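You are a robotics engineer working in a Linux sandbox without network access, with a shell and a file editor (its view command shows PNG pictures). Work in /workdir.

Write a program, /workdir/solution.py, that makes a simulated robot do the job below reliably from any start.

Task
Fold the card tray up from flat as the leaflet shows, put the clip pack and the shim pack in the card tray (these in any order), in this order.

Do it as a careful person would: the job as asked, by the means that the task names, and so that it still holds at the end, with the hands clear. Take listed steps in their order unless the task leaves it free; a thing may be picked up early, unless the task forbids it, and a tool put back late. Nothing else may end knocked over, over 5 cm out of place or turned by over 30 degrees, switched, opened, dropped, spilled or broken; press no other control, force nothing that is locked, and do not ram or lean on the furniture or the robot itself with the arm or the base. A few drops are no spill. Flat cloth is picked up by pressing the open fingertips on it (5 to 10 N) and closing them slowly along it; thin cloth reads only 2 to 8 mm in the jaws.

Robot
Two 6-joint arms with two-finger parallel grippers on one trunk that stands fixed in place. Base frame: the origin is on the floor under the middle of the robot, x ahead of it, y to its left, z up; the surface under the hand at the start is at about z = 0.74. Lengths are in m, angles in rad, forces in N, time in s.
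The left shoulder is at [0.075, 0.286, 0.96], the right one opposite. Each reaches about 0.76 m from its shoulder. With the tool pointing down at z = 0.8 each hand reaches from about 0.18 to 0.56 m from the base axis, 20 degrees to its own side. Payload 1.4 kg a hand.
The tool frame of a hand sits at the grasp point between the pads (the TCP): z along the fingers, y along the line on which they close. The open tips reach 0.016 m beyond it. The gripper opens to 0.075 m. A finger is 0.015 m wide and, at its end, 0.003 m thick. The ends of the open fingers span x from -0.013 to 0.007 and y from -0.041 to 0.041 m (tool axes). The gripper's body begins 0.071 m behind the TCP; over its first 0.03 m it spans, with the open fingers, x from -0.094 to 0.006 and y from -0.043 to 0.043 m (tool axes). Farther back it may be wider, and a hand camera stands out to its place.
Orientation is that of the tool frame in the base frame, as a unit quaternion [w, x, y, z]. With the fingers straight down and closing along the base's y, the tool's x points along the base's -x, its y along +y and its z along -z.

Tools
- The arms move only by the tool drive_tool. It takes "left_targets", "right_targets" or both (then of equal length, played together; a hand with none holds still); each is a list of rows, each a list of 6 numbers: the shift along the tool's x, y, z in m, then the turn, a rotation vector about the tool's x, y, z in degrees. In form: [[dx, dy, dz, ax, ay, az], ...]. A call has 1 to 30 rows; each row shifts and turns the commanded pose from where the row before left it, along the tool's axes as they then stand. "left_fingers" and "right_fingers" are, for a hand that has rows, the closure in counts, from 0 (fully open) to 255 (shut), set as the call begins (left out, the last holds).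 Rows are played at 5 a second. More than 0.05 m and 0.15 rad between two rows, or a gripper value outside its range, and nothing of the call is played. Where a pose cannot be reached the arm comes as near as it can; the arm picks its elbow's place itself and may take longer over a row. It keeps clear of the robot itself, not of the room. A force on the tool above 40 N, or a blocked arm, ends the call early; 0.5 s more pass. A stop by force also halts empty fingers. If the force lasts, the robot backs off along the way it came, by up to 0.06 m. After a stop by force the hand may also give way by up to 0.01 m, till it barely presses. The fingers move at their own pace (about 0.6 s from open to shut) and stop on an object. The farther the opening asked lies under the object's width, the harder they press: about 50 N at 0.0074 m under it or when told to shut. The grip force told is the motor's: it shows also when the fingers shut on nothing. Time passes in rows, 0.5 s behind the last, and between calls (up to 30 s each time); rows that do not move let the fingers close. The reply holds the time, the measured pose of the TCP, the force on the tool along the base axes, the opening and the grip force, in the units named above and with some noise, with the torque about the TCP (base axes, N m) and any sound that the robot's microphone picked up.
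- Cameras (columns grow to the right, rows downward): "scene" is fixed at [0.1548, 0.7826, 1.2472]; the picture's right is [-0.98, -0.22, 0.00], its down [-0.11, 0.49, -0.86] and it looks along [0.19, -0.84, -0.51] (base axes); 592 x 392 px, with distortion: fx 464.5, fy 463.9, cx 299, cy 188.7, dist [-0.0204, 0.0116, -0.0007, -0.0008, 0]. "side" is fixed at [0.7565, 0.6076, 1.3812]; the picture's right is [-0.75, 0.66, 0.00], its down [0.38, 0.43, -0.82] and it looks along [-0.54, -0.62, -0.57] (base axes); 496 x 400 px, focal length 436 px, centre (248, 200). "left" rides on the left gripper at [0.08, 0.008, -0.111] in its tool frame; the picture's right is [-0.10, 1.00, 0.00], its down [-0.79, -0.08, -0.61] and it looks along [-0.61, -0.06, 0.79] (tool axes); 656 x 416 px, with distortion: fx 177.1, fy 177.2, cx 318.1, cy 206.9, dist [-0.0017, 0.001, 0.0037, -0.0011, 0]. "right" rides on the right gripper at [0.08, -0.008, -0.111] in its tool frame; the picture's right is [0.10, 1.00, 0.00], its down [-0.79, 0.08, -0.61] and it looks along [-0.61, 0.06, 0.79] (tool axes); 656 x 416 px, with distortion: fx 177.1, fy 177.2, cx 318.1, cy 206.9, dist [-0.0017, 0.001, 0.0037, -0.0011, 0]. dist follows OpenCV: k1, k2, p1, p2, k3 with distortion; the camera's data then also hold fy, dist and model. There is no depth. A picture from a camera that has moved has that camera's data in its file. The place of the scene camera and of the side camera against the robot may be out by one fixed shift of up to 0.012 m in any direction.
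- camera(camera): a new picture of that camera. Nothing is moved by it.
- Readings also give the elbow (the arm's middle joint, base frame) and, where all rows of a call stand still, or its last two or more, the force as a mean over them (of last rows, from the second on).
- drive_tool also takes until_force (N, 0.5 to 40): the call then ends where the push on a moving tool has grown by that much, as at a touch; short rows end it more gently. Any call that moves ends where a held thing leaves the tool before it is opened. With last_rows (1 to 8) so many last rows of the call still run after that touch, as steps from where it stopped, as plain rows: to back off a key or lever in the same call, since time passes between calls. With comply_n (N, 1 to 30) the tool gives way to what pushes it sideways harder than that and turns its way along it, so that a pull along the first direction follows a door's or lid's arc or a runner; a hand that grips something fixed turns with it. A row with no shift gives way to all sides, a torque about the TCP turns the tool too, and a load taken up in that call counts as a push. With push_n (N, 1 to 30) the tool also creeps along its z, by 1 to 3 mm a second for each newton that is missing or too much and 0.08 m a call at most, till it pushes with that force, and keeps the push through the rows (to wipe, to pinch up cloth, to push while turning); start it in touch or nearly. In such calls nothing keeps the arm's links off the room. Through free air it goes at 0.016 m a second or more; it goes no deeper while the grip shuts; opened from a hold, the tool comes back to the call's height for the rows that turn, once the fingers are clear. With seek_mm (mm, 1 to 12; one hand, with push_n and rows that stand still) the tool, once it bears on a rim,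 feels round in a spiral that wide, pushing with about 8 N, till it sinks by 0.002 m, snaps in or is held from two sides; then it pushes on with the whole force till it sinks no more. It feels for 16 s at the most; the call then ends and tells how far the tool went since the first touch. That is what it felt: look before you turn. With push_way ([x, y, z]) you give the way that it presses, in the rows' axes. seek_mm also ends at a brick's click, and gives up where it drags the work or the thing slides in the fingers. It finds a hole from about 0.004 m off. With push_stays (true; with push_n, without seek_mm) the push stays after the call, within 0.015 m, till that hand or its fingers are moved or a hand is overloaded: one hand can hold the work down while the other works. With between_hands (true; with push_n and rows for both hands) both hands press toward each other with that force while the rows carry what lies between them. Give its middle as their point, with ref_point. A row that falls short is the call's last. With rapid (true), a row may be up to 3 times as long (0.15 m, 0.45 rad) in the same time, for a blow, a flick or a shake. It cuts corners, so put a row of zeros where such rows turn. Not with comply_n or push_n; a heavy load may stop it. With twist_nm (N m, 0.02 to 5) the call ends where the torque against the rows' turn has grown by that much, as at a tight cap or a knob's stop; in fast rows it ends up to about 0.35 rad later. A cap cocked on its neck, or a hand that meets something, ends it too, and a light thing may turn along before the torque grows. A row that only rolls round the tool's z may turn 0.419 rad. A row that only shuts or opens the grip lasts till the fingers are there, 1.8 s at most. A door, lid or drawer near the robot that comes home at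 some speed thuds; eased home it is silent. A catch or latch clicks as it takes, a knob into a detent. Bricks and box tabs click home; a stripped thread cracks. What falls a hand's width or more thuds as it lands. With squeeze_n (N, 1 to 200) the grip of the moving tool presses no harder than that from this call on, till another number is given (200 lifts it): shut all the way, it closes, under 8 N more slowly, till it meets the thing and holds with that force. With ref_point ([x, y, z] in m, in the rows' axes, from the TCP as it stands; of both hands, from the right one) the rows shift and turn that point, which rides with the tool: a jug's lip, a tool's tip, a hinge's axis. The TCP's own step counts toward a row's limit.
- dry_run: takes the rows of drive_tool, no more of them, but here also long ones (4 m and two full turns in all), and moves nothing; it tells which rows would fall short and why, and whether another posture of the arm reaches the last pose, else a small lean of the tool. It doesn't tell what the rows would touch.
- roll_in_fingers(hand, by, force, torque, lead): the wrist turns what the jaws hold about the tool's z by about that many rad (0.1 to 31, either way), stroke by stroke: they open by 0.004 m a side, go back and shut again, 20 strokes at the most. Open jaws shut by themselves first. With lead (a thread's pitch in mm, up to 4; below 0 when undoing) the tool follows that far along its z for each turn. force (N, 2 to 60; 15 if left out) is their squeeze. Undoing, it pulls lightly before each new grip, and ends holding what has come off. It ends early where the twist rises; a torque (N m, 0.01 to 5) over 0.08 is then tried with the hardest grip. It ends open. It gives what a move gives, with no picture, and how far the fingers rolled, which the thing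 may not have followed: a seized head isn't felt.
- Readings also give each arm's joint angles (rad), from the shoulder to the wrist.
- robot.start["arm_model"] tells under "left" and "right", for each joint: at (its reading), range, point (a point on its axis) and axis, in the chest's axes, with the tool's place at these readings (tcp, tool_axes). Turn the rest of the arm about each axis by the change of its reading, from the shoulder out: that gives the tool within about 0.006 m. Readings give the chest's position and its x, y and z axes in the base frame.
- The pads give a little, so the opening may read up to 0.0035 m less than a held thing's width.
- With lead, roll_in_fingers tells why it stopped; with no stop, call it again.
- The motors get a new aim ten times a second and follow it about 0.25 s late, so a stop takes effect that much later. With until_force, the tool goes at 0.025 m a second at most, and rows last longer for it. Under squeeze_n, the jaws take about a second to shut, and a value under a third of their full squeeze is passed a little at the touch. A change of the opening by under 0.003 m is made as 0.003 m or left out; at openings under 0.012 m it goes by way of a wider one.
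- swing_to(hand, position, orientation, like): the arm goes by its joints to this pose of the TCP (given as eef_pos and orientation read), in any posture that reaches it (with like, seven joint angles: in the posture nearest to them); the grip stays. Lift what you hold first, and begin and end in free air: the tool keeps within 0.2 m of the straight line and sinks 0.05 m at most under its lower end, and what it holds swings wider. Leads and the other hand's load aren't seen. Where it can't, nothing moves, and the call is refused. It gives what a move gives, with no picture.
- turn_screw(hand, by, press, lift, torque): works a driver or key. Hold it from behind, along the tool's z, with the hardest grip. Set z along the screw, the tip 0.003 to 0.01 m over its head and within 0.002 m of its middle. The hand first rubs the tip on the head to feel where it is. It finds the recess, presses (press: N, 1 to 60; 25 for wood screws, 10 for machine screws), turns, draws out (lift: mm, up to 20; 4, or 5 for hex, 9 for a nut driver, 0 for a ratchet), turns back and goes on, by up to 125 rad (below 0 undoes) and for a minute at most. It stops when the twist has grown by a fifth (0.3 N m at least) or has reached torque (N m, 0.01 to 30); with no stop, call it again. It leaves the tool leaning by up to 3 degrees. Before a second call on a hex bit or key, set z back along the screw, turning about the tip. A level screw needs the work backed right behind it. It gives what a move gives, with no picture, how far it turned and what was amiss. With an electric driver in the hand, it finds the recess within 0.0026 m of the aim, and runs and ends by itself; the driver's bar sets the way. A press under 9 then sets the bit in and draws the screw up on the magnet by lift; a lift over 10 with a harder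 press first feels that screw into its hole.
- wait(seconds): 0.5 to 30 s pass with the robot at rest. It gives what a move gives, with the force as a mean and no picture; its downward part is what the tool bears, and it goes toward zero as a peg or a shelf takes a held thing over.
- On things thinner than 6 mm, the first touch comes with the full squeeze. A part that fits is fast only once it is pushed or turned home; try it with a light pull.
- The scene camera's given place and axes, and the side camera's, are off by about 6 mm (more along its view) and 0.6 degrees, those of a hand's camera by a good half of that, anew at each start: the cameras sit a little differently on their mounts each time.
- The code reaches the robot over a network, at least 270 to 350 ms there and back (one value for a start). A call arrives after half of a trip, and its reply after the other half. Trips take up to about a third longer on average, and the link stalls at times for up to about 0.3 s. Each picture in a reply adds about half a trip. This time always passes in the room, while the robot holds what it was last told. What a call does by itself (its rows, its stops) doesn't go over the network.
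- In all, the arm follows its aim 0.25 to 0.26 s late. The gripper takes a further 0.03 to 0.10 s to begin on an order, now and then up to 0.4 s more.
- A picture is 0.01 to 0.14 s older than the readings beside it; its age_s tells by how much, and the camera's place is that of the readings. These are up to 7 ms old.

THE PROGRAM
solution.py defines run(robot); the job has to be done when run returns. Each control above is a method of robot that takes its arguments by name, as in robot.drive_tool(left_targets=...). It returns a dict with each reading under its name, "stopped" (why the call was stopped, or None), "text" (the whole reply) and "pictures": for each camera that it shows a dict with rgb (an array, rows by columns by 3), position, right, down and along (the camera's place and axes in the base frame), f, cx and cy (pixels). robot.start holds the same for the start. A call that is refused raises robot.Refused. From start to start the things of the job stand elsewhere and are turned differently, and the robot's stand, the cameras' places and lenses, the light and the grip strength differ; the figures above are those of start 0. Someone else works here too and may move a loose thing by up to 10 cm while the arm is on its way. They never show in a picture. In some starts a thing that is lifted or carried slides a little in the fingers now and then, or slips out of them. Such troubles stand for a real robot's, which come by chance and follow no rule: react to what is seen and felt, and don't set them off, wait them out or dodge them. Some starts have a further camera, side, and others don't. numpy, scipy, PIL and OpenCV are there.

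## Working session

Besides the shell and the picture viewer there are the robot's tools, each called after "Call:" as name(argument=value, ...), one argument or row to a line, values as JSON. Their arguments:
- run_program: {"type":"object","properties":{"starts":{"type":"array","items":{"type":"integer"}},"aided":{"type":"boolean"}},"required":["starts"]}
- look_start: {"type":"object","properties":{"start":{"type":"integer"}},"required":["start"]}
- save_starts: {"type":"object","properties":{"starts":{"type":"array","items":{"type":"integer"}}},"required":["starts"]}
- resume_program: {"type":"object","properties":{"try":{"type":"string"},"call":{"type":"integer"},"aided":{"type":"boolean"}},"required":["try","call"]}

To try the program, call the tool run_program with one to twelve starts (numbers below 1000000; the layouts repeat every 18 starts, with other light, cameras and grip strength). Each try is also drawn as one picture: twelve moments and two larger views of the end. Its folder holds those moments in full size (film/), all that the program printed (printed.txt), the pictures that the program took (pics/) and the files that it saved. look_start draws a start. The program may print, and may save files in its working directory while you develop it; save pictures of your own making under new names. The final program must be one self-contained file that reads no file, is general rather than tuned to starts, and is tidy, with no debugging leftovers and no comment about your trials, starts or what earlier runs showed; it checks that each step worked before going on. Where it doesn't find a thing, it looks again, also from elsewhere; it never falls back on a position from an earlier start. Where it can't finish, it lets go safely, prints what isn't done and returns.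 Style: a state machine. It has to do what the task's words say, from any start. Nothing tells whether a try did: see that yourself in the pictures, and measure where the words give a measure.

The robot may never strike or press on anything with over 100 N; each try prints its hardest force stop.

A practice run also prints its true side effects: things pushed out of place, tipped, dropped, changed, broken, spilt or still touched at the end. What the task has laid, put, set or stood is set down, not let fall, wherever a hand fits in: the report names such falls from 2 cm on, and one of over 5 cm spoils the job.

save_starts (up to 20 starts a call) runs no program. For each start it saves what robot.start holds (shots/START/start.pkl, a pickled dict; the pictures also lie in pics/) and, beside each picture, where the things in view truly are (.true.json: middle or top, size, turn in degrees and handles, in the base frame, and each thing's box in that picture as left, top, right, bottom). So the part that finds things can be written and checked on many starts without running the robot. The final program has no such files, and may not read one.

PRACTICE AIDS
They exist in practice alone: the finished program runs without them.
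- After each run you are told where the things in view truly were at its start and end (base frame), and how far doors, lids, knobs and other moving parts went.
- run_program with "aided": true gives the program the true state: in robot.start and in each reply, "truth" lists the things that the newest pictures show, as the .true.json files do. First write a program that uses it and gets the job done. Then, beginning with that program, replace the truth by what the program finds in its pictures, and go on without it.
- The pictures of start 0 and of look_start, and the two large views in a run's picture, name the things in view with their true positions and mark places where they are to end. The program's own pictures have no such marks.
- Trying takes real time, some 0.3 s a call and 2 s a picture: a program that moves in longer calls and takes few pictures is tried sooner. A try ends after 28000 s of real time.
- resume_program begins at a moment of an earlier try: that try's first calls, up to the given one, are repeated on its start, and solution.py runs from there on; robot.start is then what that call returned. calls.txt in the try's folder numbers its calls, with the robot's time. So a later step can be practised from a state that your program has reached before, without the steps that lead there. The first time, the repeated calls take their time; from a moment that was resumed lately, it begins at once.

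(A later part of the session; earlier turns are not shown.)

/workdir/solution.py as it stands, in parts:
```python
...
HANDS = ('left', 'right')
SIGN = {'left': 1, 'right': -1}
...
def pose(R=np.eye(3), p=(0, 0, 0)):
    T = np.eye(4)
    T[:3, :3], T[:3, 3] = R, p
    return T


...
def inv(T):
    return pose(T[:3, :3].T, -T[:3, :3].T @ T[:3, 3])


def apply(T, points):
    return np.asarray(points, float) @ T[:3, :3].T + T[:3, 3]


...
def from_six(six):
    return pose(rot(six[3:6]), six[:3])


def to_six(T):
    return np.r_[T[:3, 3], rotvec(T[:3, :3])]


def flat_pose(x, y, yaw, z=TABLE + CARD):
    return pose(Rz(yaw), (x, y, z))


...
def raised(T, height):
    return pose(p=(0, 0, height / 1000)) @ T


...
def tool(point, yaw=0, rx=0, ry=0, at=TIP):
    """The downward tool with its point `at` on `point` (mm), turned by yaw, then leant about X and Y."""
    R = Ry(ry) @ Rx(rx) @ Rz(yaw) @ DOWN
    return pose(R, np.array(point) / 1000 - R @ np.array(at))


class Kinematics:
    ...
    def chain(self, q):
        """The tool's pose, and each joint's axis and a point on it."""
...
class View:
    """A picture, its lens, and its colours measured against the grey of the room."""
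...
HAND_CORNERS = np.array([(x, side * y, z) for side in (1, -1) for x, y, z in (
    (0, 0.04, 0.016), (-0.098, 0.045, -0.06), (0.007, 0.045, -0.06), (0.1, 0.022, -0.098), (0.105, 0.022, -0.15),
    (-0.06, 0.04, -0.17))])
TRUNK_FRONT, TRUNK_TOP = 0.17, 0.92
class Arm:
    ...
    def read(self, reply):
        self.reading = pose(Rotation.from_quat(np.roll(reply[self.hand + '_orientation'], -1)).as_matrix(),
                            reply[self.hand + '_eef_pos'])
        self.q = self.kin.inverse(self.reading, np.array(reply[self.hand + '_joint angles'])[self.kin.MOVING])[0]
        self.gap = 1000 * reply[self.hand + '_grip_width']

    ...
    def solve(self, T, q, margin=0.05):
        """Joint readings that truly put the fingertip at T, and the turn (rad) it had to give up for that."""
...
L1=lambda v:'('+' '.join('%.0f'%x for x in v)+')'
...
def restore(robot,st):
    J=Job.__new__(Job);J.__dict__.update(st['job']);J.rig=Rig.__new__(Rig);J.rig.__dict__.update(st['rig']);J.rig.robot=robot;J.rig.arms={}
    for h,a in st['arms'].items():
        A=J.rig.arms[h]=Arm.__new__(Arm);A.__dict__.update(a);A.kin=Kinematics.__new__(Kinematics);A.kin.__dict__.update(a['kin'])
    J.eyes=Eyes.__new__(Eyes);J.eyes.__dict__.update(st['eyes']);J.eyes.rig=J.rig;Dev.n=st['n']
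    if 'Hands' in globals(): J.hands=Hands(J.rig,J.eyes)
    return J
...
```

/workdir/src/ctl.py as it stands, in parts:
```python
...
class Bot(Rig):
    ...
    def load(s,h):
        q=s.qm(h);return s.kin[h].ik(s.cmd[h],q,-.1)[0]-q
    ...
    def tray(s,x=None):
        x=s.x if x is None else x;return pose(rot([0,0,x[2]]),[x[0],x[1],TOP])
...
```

Call:
run_program(
  starts=[16,1,5],
  aided=true,
)

```text
start 16: the program ran to its end; ended at 132 s after 79 calls; force stops 0; side effects: none; picture: runs/061_start16/film.png
truly, at the start (base frame, m): card tray middle [0.491, -0.005, 0.741], turned -88.0 degrees; clip pack middle [0.378, 0.345, 0.753], turned -70.0 degrees; card tray inside top [0.495, -0.005, 0.743], turned -88.0 degrees; shim pack middle [0.518, -0.352, 0.751], turned 29.0 degrees; card tray right front ear middle [0.398, -0.142, 0.741], turned to 0.0 degrees (shut 90.0, open 0.0); card tray front wall middle [0.393, -0.007, 0.741], turned to 0.0 degrees (shut 90.0, open 0.0); card tray left front ear middle [0.391, 0.127, 0.741], turned to 0.0 degrees (shut 90.0, open 0.0); card tray right outer wall middle [0.495, -0.145, 0.741], turned to 0.0 degrees (shut 90.0, open 0.0); card tray right wall top middle [0.496, -0.18, 0.741], turned to 0.0 degrees (shut 90.0, open 0.0); card tray right inner wall middle [0.497, -0.214, 0.741], turned to 0.0 degrees (shut 90.0, open 0.0); card tray left outer wall middle [0.487, 0.135, 0.741], turned to 0.0 degrees (shut 90.0, open 0.0); card tray left wall top middle [0.486, 0.17, 0.741], turned to 0.0 degrees (shut 90.0, open 0.0); card tray left inner wall middle [0.485, 0.204, 0.741], turned to 0.0 degrees (shut 90.0, open 0.0); card tray right back ear middle [0.591, -0.137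, 0.741], turned to 0.0 degrees (shut 90.0, open 0.0); card tray back wall middle [0.589, -0.002, 0.741], turned to 0.0 degrees (shut 90.0, open 0.0); card tray left back ear middle [0.584, 0.133, 0.741], turned to 0.0 degrees (shut 90.0, open 0.0)
truly, at the end (base frame, m): card tray middle [0.429, -0.006, 0.741], turned -88.0 degrees; clip pack middle [0.378, 0.345, 0.753], turned -70.0 degrees; card tray inside top [0.433, -0.005, 0.743], turned -88.0 degrees; shim pack middle [0.518, -0.352, 0.751], turned 29.0 degrees; card tray right inner wall middle [0.435, -0.215, 0.742], turned to 0.0 degrees (shut 90.0, open 0.0); card tray right front ear middle [0.336, -0.143, 0.742], turned to 0.0 degrees (shut 90.0, open 0.0); card tray left inner wall middle [0.422, 0.203, 0.742], turned to 0.0 degrees (shut 90.0, open 0.0); card tray right wall top middle [0.434, -0.18, 0.742], turned to 0.1 degrees (shut 90.0, open 0.0); card tray left front ear middle [0.328, 0.126, 0.742], turned to 0.0 degrees (shut 90.0, open 0.0); card tray left wall top middle [0.423, 0.169, 0.742], turned to 0.1 degrees (shut 90.0, open 0.0); card tray right outer wall middle [0.433, -0.146, 0.742], turned to 0.0 degrees (shut 90.0, open 0.0); card tray left outer wall middle [0.424, 0.134, 0.741], turned to -0.0 degrees (shut 90.0, open 0.0); card tray right back ear middle [0.53, -0.137, 0.742], turned to 0.0 degrees (shut 90.0, open 0.0); card tray front wall middle [0.331, -0.009, 0.742], turned to 0.0 degrees (shut 90.0, open 0.0); card tray left back ear middle [0.521, 0.132, 0.742], turned to 0.0 degrees (shut 90.0, open 0.0); card tray back wall middle [0.527, -0.002, 0.742], turned to 0.0 degrees (shut 90.0, open 0.0)
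truly, parts that move: card tray right front ear turns from 90 (shut) to 0 (open) degrees: 0 at the start, 0 to 0 on the way, 0 at the end; card tray front wall turns from 90 (shut) to 0 (open) degrees: 0 at the start, 0 to 0 on the way, 0 at the end; card tray left front ear turns from 90 (shut) to 0 (open) degrees: 0 at the start, 0 to 0 on the way, 0 at the end; card tray right outer wall turns from 90 (shut) to 0 (open) degrees: 0 at the start, 0 to 0 on the way, 0 at the end; card tray right wall top turns from 90 (shut) to 0 (open) degrees: 0 at the start, 0 to 0.1 on the way, 0.1 at the end; card tray right inner wall turns from 90 (shut) to 0 (open) degrees: 0 at the start, 0 to 0 on the way, 0 at the end; card tray left outer wall turns from 90 (shut) to 0 (open) degrees: 0 at the start, 0 to 0 on the way, -0 at the end; card tray left wall top turns from 90 (shut) to 0 (open) degrees: 0 at the start, 0 to 0.1 on the way, 0.1 at the end
look l 6 ok q0.96 s3 tip (4 -18 -1) tray(491 -5 2) off(-6 -13 -3)
look r 7 FAILED q0.83 s3 tip (-1 1 -4) tray(491 -5 2) off(-6 -13 -3)
look l 11 ok q0.97 s1 tip (-3 -14 -2) tray(491 -5 2) off(-1 -12 -4)
look r 12 ok q0.97 s3 tip (-7 -8 1) tray(491 -5 2) off(-2 -9 -4)
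look l 16 ok q0.95 s2 tip (8 -7 0) tray(491 -5 2) off(-2 -2 -3)
look r 17 ok q0.95 s5 tip (-5 2 1) tray(491 -5 2) off(-1 -8 -3)
share 0.66 tray(491 -5 2) off(-1 -8 -3)
MARK survey 17
look l 19 ok q0.93 s8 tip (-3 3 1) tray(491 -5 2) off(1 -12 -3)
look r 20 ok q0.91 s6 tip (5 -6 -1) tray(491 -5 2) off(1 -10 -2)
look l 27 ok q0.93 s1 tip (-1 1 -1) tray(436 -7 2) off(2 -10 -2)
look r 28 ok q0.91 s5 tip (2 -1 -1) tray(436 -7 2) off(-0 -8 -2)
look l 30 ok q0.93 s1 tip (-2 -0 0) tray(436 -7 2) off(1 -9 -2)
look r 31 ok q0.91 s1 tip (-1 -1 -1) tray(436 -7 2) off(-0 -9 -2)
look l 38 ok q0.93 s0 tip (3 1 -0) tray(431 -6 2) off(-1 -10 -2)
look r 39 ok q0.91 s0 tip (0 1 0) tray(431 -6 2) off(-1 -10 -2)
look l 41 ok q0.93 s0 tip (-1 1 -2) tray(431 -6 2) off(-1 -10 -2)
look r 42 ok q0.91 s1 tip (-2 -2 -1) tray(431 -6 2) off(-1 -10 -2)
look l 49 ok q0.93 s0 tip (1 -1 -0) tray(429 -6 2) off(-1 -9 -2)
look r 50 ok q0.91 s1 tip (1 1 0) tray(429 -6 2) off(-1 -9 -2)
MARK dragged 50
look l 53 ok q0.93 s4 tip (1 -2 -1) tray(429 -6 2) off(-1 -8 -1)
look l 55 ok q0.92 s3 tip (0 3 -0) tray(429 -6 2) off(0 -9 -1)
look l 57 ok q0.91 s2 tip (1 -1 1) tray(429 -6 2) off(-0 -9 -1)
look l 59 ok q0.94 s4 tip (1 4 -1) tray(429 -6 2) off(-0 -9 -1)
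look l 61 ok q0.95 s3 tip (1 -1 -0) tray(429 -6 2) off(-0 -9 -1)
look l 63 ok q0.93 s2 tip (2 -1 1) tray(429 -6 2) off(-1 -9 -1)
look r 66 ok q0.92 s7 tip (5 6 5) tray(429 -6 2) off(-5 -12 -2)
look r 68 ok q0.91 s1 tip (0 -0 -1) tray(429 -6 2) off(-5 -12 -2)
look r 70 ok q0.87 s3 tip (-1 2 1) tray(429 -6 2) off(-4 -12 -2)
look r 72 FAILED q0.85 s3 tip (-1 -5 -0) tray(429 -6 2) off(-4 -12 -2)
look r 74 ok q0.91 s2 tip (-0 -1 -1) tray(429 -6 2) off(-4 -12 -2)
look r 76 ok q0.88 s1 tip (0 1 -0) tray(429 -6 2) off(-5 -12 -2)
look r 78 ok q0.92 s4 tip (-17 -11 2) tray(429 -6 2) off(-4 -11 -2)
MARK cal 79
left [13, 14] [-0.0049 -0.0008  0.0078  0.0018 -0.0005 -0.0036] [[0.003, 0.019, 0.007, 0.026, 0.013, 0.026], [-0.006, -0.012, -0.017, -0.009, -0.023, -0.034]]
right [16, 16] [ 0.0003  0.0016  0.0035  0.001  -0.0001 -0.0018] [[0.003, 0.024, 0.016, 0.022, 0.012, 0.034], [-0.005, -0.021, -0.02, -0.015, -0.024, -0.032]]
MARK end 79
cpu 26

start 1: the program ran to its end; ended at 20 s after 18 calls; force stops 0; side effects: none; picture: runs/061_start1/film.png
truly, at the start (base frame, m): card tray middle [0.532, 0.108, 0.741], turned -73.0 degrees; clip pack middle [0.646, 0.534, 0.753], turned -12.0 degrees; card tray inside top [0.536, 0.109, 0.743], turned -73.0 degrees; shim pack middle [0.563, -0.222, 0.751], turned 106.0 degrees; card tray left inner wall middle [0.469, 0.307, 0.741], turned to 0.0 degrees (shut 90.0, open 0.0); card tray left wall top middle [0.48, 0.274, 0.741], turned to 0.0 degrees (shut 90.0, open 0.0); card tray left front ear middle [0.399, 0.207, 0.741], turned to 0.0 degrees (shut 90.0, open 0.0)
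truly, at the end (base frame, m): card tray middle [0.532, 0.108, 0.741], turned -73.0 degrees; clip pack middle [0.646, 0.534, 0.753], turned -12.0 degrees; card tray inside top [0.536, 0.109, 0.743], turned -73.0 degrees; shim pack middle [0.563, -0.222, 0.751], turned 106.0 degrees; card tray right front ear middle [0.48, -0.05, 0.741], turned to 0.0 degrees (shut 90.0, open 0.0); card tray left outer wall middle [0.49, 0.241, 0.741], turned to 0.0 degrees (shut 90.0, open 0.0); card tray left wall top middle [0.48, 0.274, 0.741], turned to 0.0 degrees (shut 90.0, open 0.0); card tray right outer wall middle [0.574, -0.026, 0.741], turned to 0.0 degrees (shut 90.0, open 0.0); card tray right wall top middle [0.584, -0.059, 0.741], turned to 0.0 degrees (shut 90.0, open 0.0); card tray left inner wall middle [0.469, 0.307, 0.741], turned to 0.0 degrees (shut 90.0, open 0.0); card tray right inner wall middle [0.595, -0.092, 0.741], turned to 0.0 degrees (shut 90.0, open 0.0); card tray left front ear middle [0.399, 0.207, 0.741], turned to 0.0 degrees (shut 90.0, open 0.0); card tray left back ear middle [0.584, 0.265, 0.741], turned to 0.0 degrees (shut 90.0, open 0.0); card tray front wall middle [0.438, 0.078, 0.741], turned to 0.0 degrees (shut 90.0, open 0.0); card tray right back ear middle [0.665, 0.008, 0.741], turned to 0.0 degrees (shut 90.0, open 0.0); card tray back wall middle [0.626, 0.137, 0.741], turned to 0.0 degrees (shut 90.0, open 0.0)
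truly, parts that move: card tray left inner wall turns from 90 (shut) to 0 (open) degrees: 0 at the start, 0 to 0 on the way, 0 at the end; card tray left wall top turns from 90 (shut) to 0 (open) degrees: 0 at the start, 0 to 0 on the way, 0 at the end; card tray left front ear turns from 90 (shut) to 0 (open) degrees: 0 at the start, 0 to 0 on the way, 0 at the end; card tray left outer wall turns from 90 (shut) to 0 (open) degrees: 0 at the start, 0 to 0 on the way, 0 at the end; card tray front wall turns from 90 (shut) to 0 (open) degrees: 0 at the start, 0 to 0 on the way, 0 at the end; card tray left back ear turns from 90 (shut) to 0 (open) degrees: 0 at the start, 0 to 0 on the way, 0 at the end; card tray right front ear turns from 90 (shut) to 0 (open) degrees: 0 at the start, 0 to 0 on the way, 0 at the end; card tray right inner wall turns from 90 (shut) to 0 (open) degrees: 0 at the start, 0 to 0 on the way, 0 at the end
look l 6 ok q0.92 s2 tip (103 2 -3) tray(532 108 17) off(-17 0 -1)
look r 7 ok q0.94 s20 tip (7 -26 3) tray(532 108 17) off(-25 5 -3)
look l 11 ok q0.94 s1 tip (-5 -6 1) tray(532 108 17) off(-16 -5 -3)
look r 12 ok q0.95 s14 tip (-1 19 -5) tray(532 108 17) off(-33 -12 1)
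look l 16 ok q0.95 s1 tip (-2 -4 3) tray(532 108 17) off(-19 -5 -3)
look r 17 ok q0.92 s43 tip (-6 15 1) tray(532 108 17) off(-18 -7 -1)
share 0.63 tray(532 108 17) off(-18 -7 -1)
MARK survey 17
  ! 18 right hand out of reach, approached as far as the arm can: row 7 (row 7: the arm can't take that pose from this posture; short by 0.005 m and 0.017 rad)
TROUBLE out of reach
MARK end 18
cpu 5

start 5: the program ran to its end; ended at 18 s after 17 calls; force stops 0; side effects: none; picture: runs/061_start5/film.png
truly, at the start (base frame, m): card tray middle [0.266, 0.202, 0.741], turned -54.0 degrees; clip pack middle [0.105, 0.507, 0.753], turned -159.0 degrees; card tray inside top [0.27, 0.204, 0.743], turned -54.0 degrees; shim pack middle [0.394, -0.097, 0.751], turned -63.0 degrees; card tray right front ear middle [0.267, 0.036, 0.741], turned to 0.0 degrees (shut 90.0, open 0.0); card tray right outer wall middle [0.348, 0.088, 0.741], turned to 0.0 degrees (shut 90.0, open 0.0); card tray right wall top middle [0.369, 0.06, 0.741], turned to 0.0 degrees (shut 90.0, open 0.0); card tray front wall middle [0.187, 0.145, 0.741], turned to 0.0 degrees (shut 90.0, open 0.0); card tray right inner wall middle [0.389, 0.032, 0.741], turned to 0.0 degrees (shut 90.0, open 0.0); card tray right back ear middle [0.424, 0.149, 0.741], turned to 0.0 degrees (shut 90.0, open 0.0); card tray left inner wall middle [0.144, 0.372, 0.741], turned to 0.0 degrees (shut 90.0, open 0.0); card tray back wall middle [0.346, 0.259, 0.741], turned to 0.0 degrees (shut 90.0, open 0.0); card tray left wall top middle [0.164, 0.344, 0.741], turned to 0.0 degrees (shut 90.0, open 0.0); card tray left front ear middle [0.109, 0.255, 0.741], turned to 0.0 degrees (shut 90.0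, open 0.0); card tray left outer wall middle [0.185, 0.316, 0.741], turned to 0.0 degrees (shut 90.0, open 0.0); card tray left back ear middle [0.266, 0.368, 0.741], turned to 0.0 degrees (shut 90.0, open 0.0)
truly, at the end (base frame, m): card tray middle [0.266, 0.202, 0.741], turned -54.0 degrees; clip pack middle [0.105, 0.507, 0.753], turned -159.0 degrees; card tray inside top [0.27, 0.204, 0.743], turned -54.0 degrees; shim pack middle [0.394, -0.097, 0.751], turned -63.0 degrees; card tray right back ear middle [0.424, 0.149, 0.741], turned to 0.0 degrees (shut 90.0, open 0.0); card tray back wall middle [0.346, 0.259, 0.741], turned to 0.0 degrees (shut 90.0, open 0.0); card tray right outer wall middle [0.348, 0.088, 0.741], turned to 0.0 degrees (shut 90.0, open 0.0); card tray right wall top middle [0.369, 0.06, 0.741], turned to 0.0 degrees (shut 90.0, open 0.0); card tray right inner wall middle [0.389, 0.032, 0.741], turned to 0.0 degrees (shut 90.0, open 0.0); card tray right front ear middle [0.267, 0.036, 0.741], turned to 0.0 degrees (shut 90.0, open 0.0); card tray left back ear middle [0.266, 0.368, 0.741], turned to 0.0 degrees (shut 90.0, open 0.0); card tray front wall middle [0.187, 0.145, 0.741], turned to 0.0 degrees (shut 90.0, open 0.0); leaflet middle [0.468, 0.489, 0.873], turned -39.0 degrees; card tray left outer wall middle [0.185, 0.316, 0.741], turned to 0.0 degrees (shut 90.0, open 0.0); card tray left wall top middle [0.164, 0.344, 0.741], turned to 0.0 degrees (shut 90.0, open 0.0); card tray left front ear middle [0.109, 0.255, 0.741], turned to 0.0 degrees (shut 90.0, open 0.0)
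truly, parts that move: card tray right front ear turns from 90 (shut) to 0 (open) degrees: 0 at the start, 0 to 0 on the way, 0 at the end; card tray right outer wall turns from 90 (shut) to 0 (open) degrees: 0 at the start, 0 to 0 on the way, 0 at the end; card tray right wall top turns from 90 (shut) to 0 (open) degrees: 0 at the start, 0 to 0 on the way, 0 at the end; card tray front wall turns from 90 (shut) to 0 (open) degrees: 0 at the start, 0 to 0 on the way, 0 at the end; card tray right inner wall turns from 90 (shut) to 0 (open) degrees: 0 at the start, 0 to 0 on the way, 0 at the end; card tray right back ear turns from 90 (shut) to 0 (open) degrees: 0 at the start, 0 to 0 on the way, 0 at the end; card tray left inner wall turns from 90 (shut) to 0 (open) degrees: 0 at the start, 0 to 0 on the way, 0 at the end; card tray back wall turns from 90 (shut) to 0 (open) degrees: 0 at the start, 0 to 0 on the way, 0 at the end
look l 6 ok q0.91 s3 tip (12 -3 -2) tray(266 202 36) off(-21 6 -3)
look r 7 FAILED q0.85 s3 tip (-0 0 -0) tray(266 202 36) off(-21 6 -3)
look l 11 ok q0.94 s1 tip (15 -2 3) tray(266 202 36) off(-20 1 -3)
look r 12 ok q0.92 s8 tip (-26 27 -1) tray(266 202 36) off(-13 -5 1)
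look l 16 ok q0.95 s7 tip (11 -7 1) tray(266 202 36) off(-17 -10 2)
look r 17 ok q0.99 s7 tip (-2 -5 -0) tray(266 202 36) off(-14 -9 2)
share 0.58 tray(266 202 36) off(-14 -9 2)
MARK survey 17
TROUBLE the tray is out of reach
MARK end 17
cpu 6
```

```bash
cd /workdir && cat > /tmp/t2.py <<'P'
exec(open('/workdir/solution.py').read())
st=pickle.load(open('runs/061_start16/states.pkl','rb'))['end'];L=pickle.load(open('runs/061_start16/log.pkl','rb'))['log'];J=restore(None,st)
for e in L:
    if e['kind']!='cam': r=e['r'];continue
    if e['name'] in HANDS and e['n']>50:
        a=J.rig.arms[e['name']];a.read(r);print(e['n'],L1(1000*to_six(inv(a.reading)@View(e['c']).pose@a.mount)),a.q.round(2),e['c']['age_s'])
print(L[-1]['r']['text'])
st=pickle.load(open('runs/061_start1/states.pkl','rb'))['end'];L=pickle.load(open('runs/061_start1/log.pkl','rb'))['log'];print(L[-1]['r']['text']);J=restore(None,st);print(J.rig.arms['right'].aim,J.rig.arms['right'].kin.limits.T,J.rig.arms['right'].errors)
P
python3 /tmp/t2.py
```

```text
53 (-1 -1 0 10 -3 1) [-0.03  0.81  1.64  0.79  0.84 -0.09] 0.045
55 (0 2 -0 -10 6 -1) [0.3  0.77 1.51 0.91 1.6  0.26] 0.018
57 (-1 0 1 5 -8 25) [ 0.28  0.6   1.8   0.6   1.05 -1.25] 0.025
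59 (3 0 -1 -7 19 -12) [ 0.74  0.61  1.8   0.68  1.48 -0.87] 0.02
61 (-1 1 1 -1 -7 6) [ 0.5   0.81  1.45  0.54  1.44 -1.13] 0.034
63 (-2 -2 -0 3 -6 -24) [0.54 0.68 1.71 0.47 1.53 0.47] 0.038
66 (-2 3 -0 -13 -6 -5) [-0.07  0.77  1.65  0.77  0.84 -0.05] 0.042
68 (-1 -1 0 10 1 3) [0.28 0.7  1.63 0.77 1.61 0.32] 0.021
70 (-0 2 0 -10 -6 -23) [ 0.24  0.54  1.88  0.52  1.   -1.22] 0.045
72 (5 1 -1 10 24 23) [ 0.73  0.48  1.97  0.51  1.45 -0.81] 0.026
74 (1 1 1 -5 -3 -8) [ 0.49  0.7   1.63  0.34  1.39 -1.06] 0.036
76 (-0 1 0 -0 1 27) [0.53 0.58 1.85 0.32 1.52 0.55] 0.027
78 (15 -8 -3 37 64 -12) [0.57 0.99 0.89 1.14 1.61 0.43] 0.032
t: 131.6
left_eef_pos: [0.2888, 0.3127, 0.9273]
left_orientation: [-0.045, 0.205, 0.978, 0.016]
left_ft_force: [1.4, -0.5, -1.3]
left_moment: [-0.06, -0.04, 0.03]
left_grip_width: 0.075
left_gripper_force: 0.1
left_joint angles: [0.047, 0.093, 0.0, 1.962, 1.173, 1.616, -0.365]
left_elbow: [0.1039, 0.298, 1.223]
right_eef_pos: [0.3044, -0.2926, 0.9272]
right_orientation: [0.016, -0.142, 0.989, -0.026]
right_ft_force: [2.4, 1.9, 0.6]
right_moment: [0.04, -0.06, -0.02]
right_grip_width: 0.075
right_gripper_force: 0.1
right_joint angles: [0.098, 0.049, 0.0, 1.983, 1.075, 1.621, -0.187]
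right_elbow: [0.0931, -0.2971, 1.2239]
right joints allow a turn about the tool's z of: [2.443, -1.92]
chest position: [-0.0, 0.0001, 0.96]
chest axes: [[1.0, 0.0, 0.0], [0.0, 1.0, 0.0], [0.0, 0.0, 1.0]]
t: 20.2
left_eef_pos: [0.4902, 0.2285, 0.8463]
left_orientation: [0.104, -0.137, 0.977, -0.125]
left_ft_force: [-0.6, -0.5, 1.3]
left_moment: [0.09, 0.04, 0.06]
left_grip_width: 0.075
left_gripper_force: 0.0
left_joint angles: [0.052, 0.642, 0.0, 1.527, 0.717, 1.368, 0.358]
left_elbow: [0.2379, 0.2909, 1.171]
right_eef_pos: [0.5277, -0.0298, 0.8573]
right_orientation: [0.097, -0.123, 0.979, 0.127]
right_ft_force: [-4.6, -2.0, -0.7]
right_moment: [-0.02, -0.08, -0.04]
right_grip_width: 0.075
right_gripper_force: 0.0
right_joint angles: [0.452, 1.26, 0.0, 0.328, 1.285, 1.396, 0.227]
right_elbow: [0.304, -0.1811, 1.0409]
right hand out of reach, approached as far as the arm can: row 7 (row 7: the arm can't take that pose from this posture; short by 0.005 m and 0.017 rad)
left joints allow a turn about the tool's z of: [2.443, -1.745]
right joints allow a turn about the tool's z of: [0.175, -0.698]
chest position: [0.0, -0.0001, 0.96]
chest axes: [[1.0, 0.0, 0.0], [0.0, 1.0, 0.0], [0.0, 0.0, 1.0]]
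[0.4546 1.3128 0.2402 1.3358 1.3869 0.2054] [[-2.5831 -1.5359  0.0349 -1.5359  0.0349 -2.0595]
 [ 3.0194  2.0595  3.0543  1.5359  3.1067  2.0595]] [-0.0036  0.0318  0.0061  0.0516 -0.0141 -0.0213  0.0046  0.0006 -0.0033 -0.0448 -0.0451 -0.0121  0.0002 -0.0034  0.0047 -0.0061 -0.0151  0.0054 -0.0001  0.0019  0.0001  0.0065  0.0004 -0.0002
 -0.0022  0.0027  0.0082]
```

```bash
cd /workdir && cat > /tmp/t3.py <<'P'
exec(open('/workdir/solution.py').read())
st=pickle.load(open('runs/061_start5/states.pkl','rb'))['end'];J=restore(None,st);k=J.rig.arms['left'].kin
for q3 in(.1,.2,.25,.3,.4,.5,.6,.7):
    _,A,P=k.chain(np.array([0,1,q3,0,1.5,0]));print(q3,np.linalg.norm(P[3]-P[1]).round(4),end=' | ')
rig=J.rig;T=rig.tray;W=flat_pose(np.clip(T[0,3]-.07,.385,.425),np.clip(T[1,3],-.03,.07),0)
way = to_six(inv(rig.tray) @ W);way = from_six(way / max(1, np.linalg.norm(way[:3]) / 0.15, abs(way[5]) / 0.45));print(to_six(way))
for h in HANDS:
  s=SIGN[h];a=rig.arms[h]
  for ry,x,y,yaw in itertools.product((-10,0),(0,100),(130,),(0,45,80)):
    T=tool((x,s*y,-1),-s*yaw,-s*15,ry);o=[]
    for A in(pose(),way):
        for z in(0,85):
            G=rig.tray@A@raised(T,z);q,t=a.solve(G,a.aim,.13);p=apply(G,HAND_CORNERS);o.append('%.2f/%.3f'%(t,np.maximum(p[:,0]-TRUNK_FRONT,p[:,2]-TRUNK_TOP).min()))
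    print(h,ry,x,yaw,o,q.round(2))
P
python3 /tmp/t3.py
```

```text
0.1 0.515 | 0.2 0.5161 | 0.25 0.5162 | 0.3 0.516 | 0.4 0.5146 | 0.5 0.5119 | 0.6 0.5079 | 0.7 0.5027 | [ 0.0194 -0.1211  0.      0.      0.     -0.45  ]
left -10 0 0 ['0.19/-0.093', '0.00/-0.033', '0.00/0.004', '0.00/0.020'] [0.07 0.03 2.38 0.39 1.37 0.2 ]
left -10 0 45 ['0.19/-0.101', '0.00/-0.020', '0.00/0.013', '0.00/0.028'] [ 0.2   0.01  2.37  0.41  1.4  -0.46]
left -10 0 80 ['0.24/-0.100', '0.00/-0.028', '0.00/0.054', '0.00/0.054'] [ 0.28 -0.05  2.43  0.4   1.43 -0.99]
left -10 100 0 ['0.00/-0.044', '0.00/-0.008', '0.00/0.102', '0.00/0.102'] [-0.01  0.37  1.95  0.5   1.35  0.13]
left -10 100 45 ['0.00/-0.053', '0.00/-0.016', '0.00/0.110', '0.00/0.110'] [ 0.09  0.34  1.96  0.51  1.37 -0.57]
left -10 100 80 ['0.00/-0.052', '0.00/-0.015', '0.00/0.152', '0.00/0.152'] [ 0.14  0.28  2.04  0.48  1.39 -1.12]
left 0 0 0 ['0.03/-0.074', '0.00/-0.031', '0.00/0.028', '0.00/0.036'] [0.04 0.19 2.21 0.58 1.32 0.18]
left 0 0 45 ['0.04/-0.090', '0.00/-0.013', '0.00/0.036', '0.00/0.043'] [ 0.15  0.16  2.21  0.59  1.33 -0.49]
left 0 0 80 ['0.09/-0.092', '0.00/-0.025', '0.00/0.076', '0.00/0.076'] [ 0.23  0.09  2.27  0.59  1.34 -1.03]
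left 0 100 0 ['0.00/-0.029', '0.00/0.011', '0.00/0.126', '0.00/0.126'] [-0.02  0.52  1.73  0.74  1.32  0.12]
left 0 100 45 ['0.00/-0.041', '0.00/-0.005', '0.00/0.134', '0.00/0.134'] [ 0.06  0.49  1.74  0.75  1.32 -0.58]
left 0 100 80 ['0.00/-0.036', '0.00/-0.007', '0.00/0.174', '0.00/0.174'] [ 0.11  0.42  1.83  0.73  1.33 -1.14]
right -10 0 0 ['0.00/0.072', '0.00/0.072', '0.00/0.075', '0.00/0.075'] [0.6  0.59 1.65 0.71 1.37 0.43]
right -10 0 45 ['0.00/0.119', '0.00/0.119', '0.00/0.110', '0.00/0.110'] [ 0.68  0.59  1.63  0.72  1.4  -0.27]
right -10 0 80 ['0.00/0.078', '0.00/0.078', '0.00/0.135', '0.00/0.135'] [ 0.74  0.53  1.71  0.67  1.43 -0.83]
right -10 100 0 ['0.10/0.150', '0.15/0.150', '0.00/0.173', '0.00/0.173'] [0.53 1.   0.94 1.02 1.35 0.36]
right -10 100 45 ['0.08/0.198', '0.13/0.198', '0.00/0.208', '0.00/0.208'] [ 0.59  0.99  0.94  1.02  1.38 -0.36]
right -10 100 80 ['0.00/0.156', '0.06/0.156', '0.00/0.233', '0.00/0.233'] [ 0.63  0.9   1.11  0.93  1.4  -0.93]
right 0 0 0 ['0.00/0.089', '0.00/0.089', '0.00/0.102', '0.00/0.102'] [0.58 0.75 1.4  0.96 1.3  0.42]
right 0 0 45 ['0.00/0.123', '0.00/0.123', '0.00/0.133', '0.00/0.133'] [ 0.65  0.74  1.37  0.98  1.32 -0.29]
right 0 0 80 ['0.00/0.091', '0.00/0.091', '0.00/0.156', '0.00/0.156'] [ 0.7   0.68  1.47  0.93  1.33 -0.85]
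right 0 100 0 ['inf/0.168', 'inf/0.168', '0.00/0.200', '0.04/0.200'] [0.51 1.29 0.4  1.41 1.29 0.36]
right 0 100 45 ['inf/0.202', 'inf/0.202', '0.00/0.231', '0.04/0.231'] [ 0.57  1.27  0.4   1.41  1.31 -0.37]
right 0 100 80 ['inf/0.170', 'inf/0.170', '0.00/0.254', '0.00/0.254'] [ 0.61  1.18  0.57  1.36  1.33 -0.94]
```

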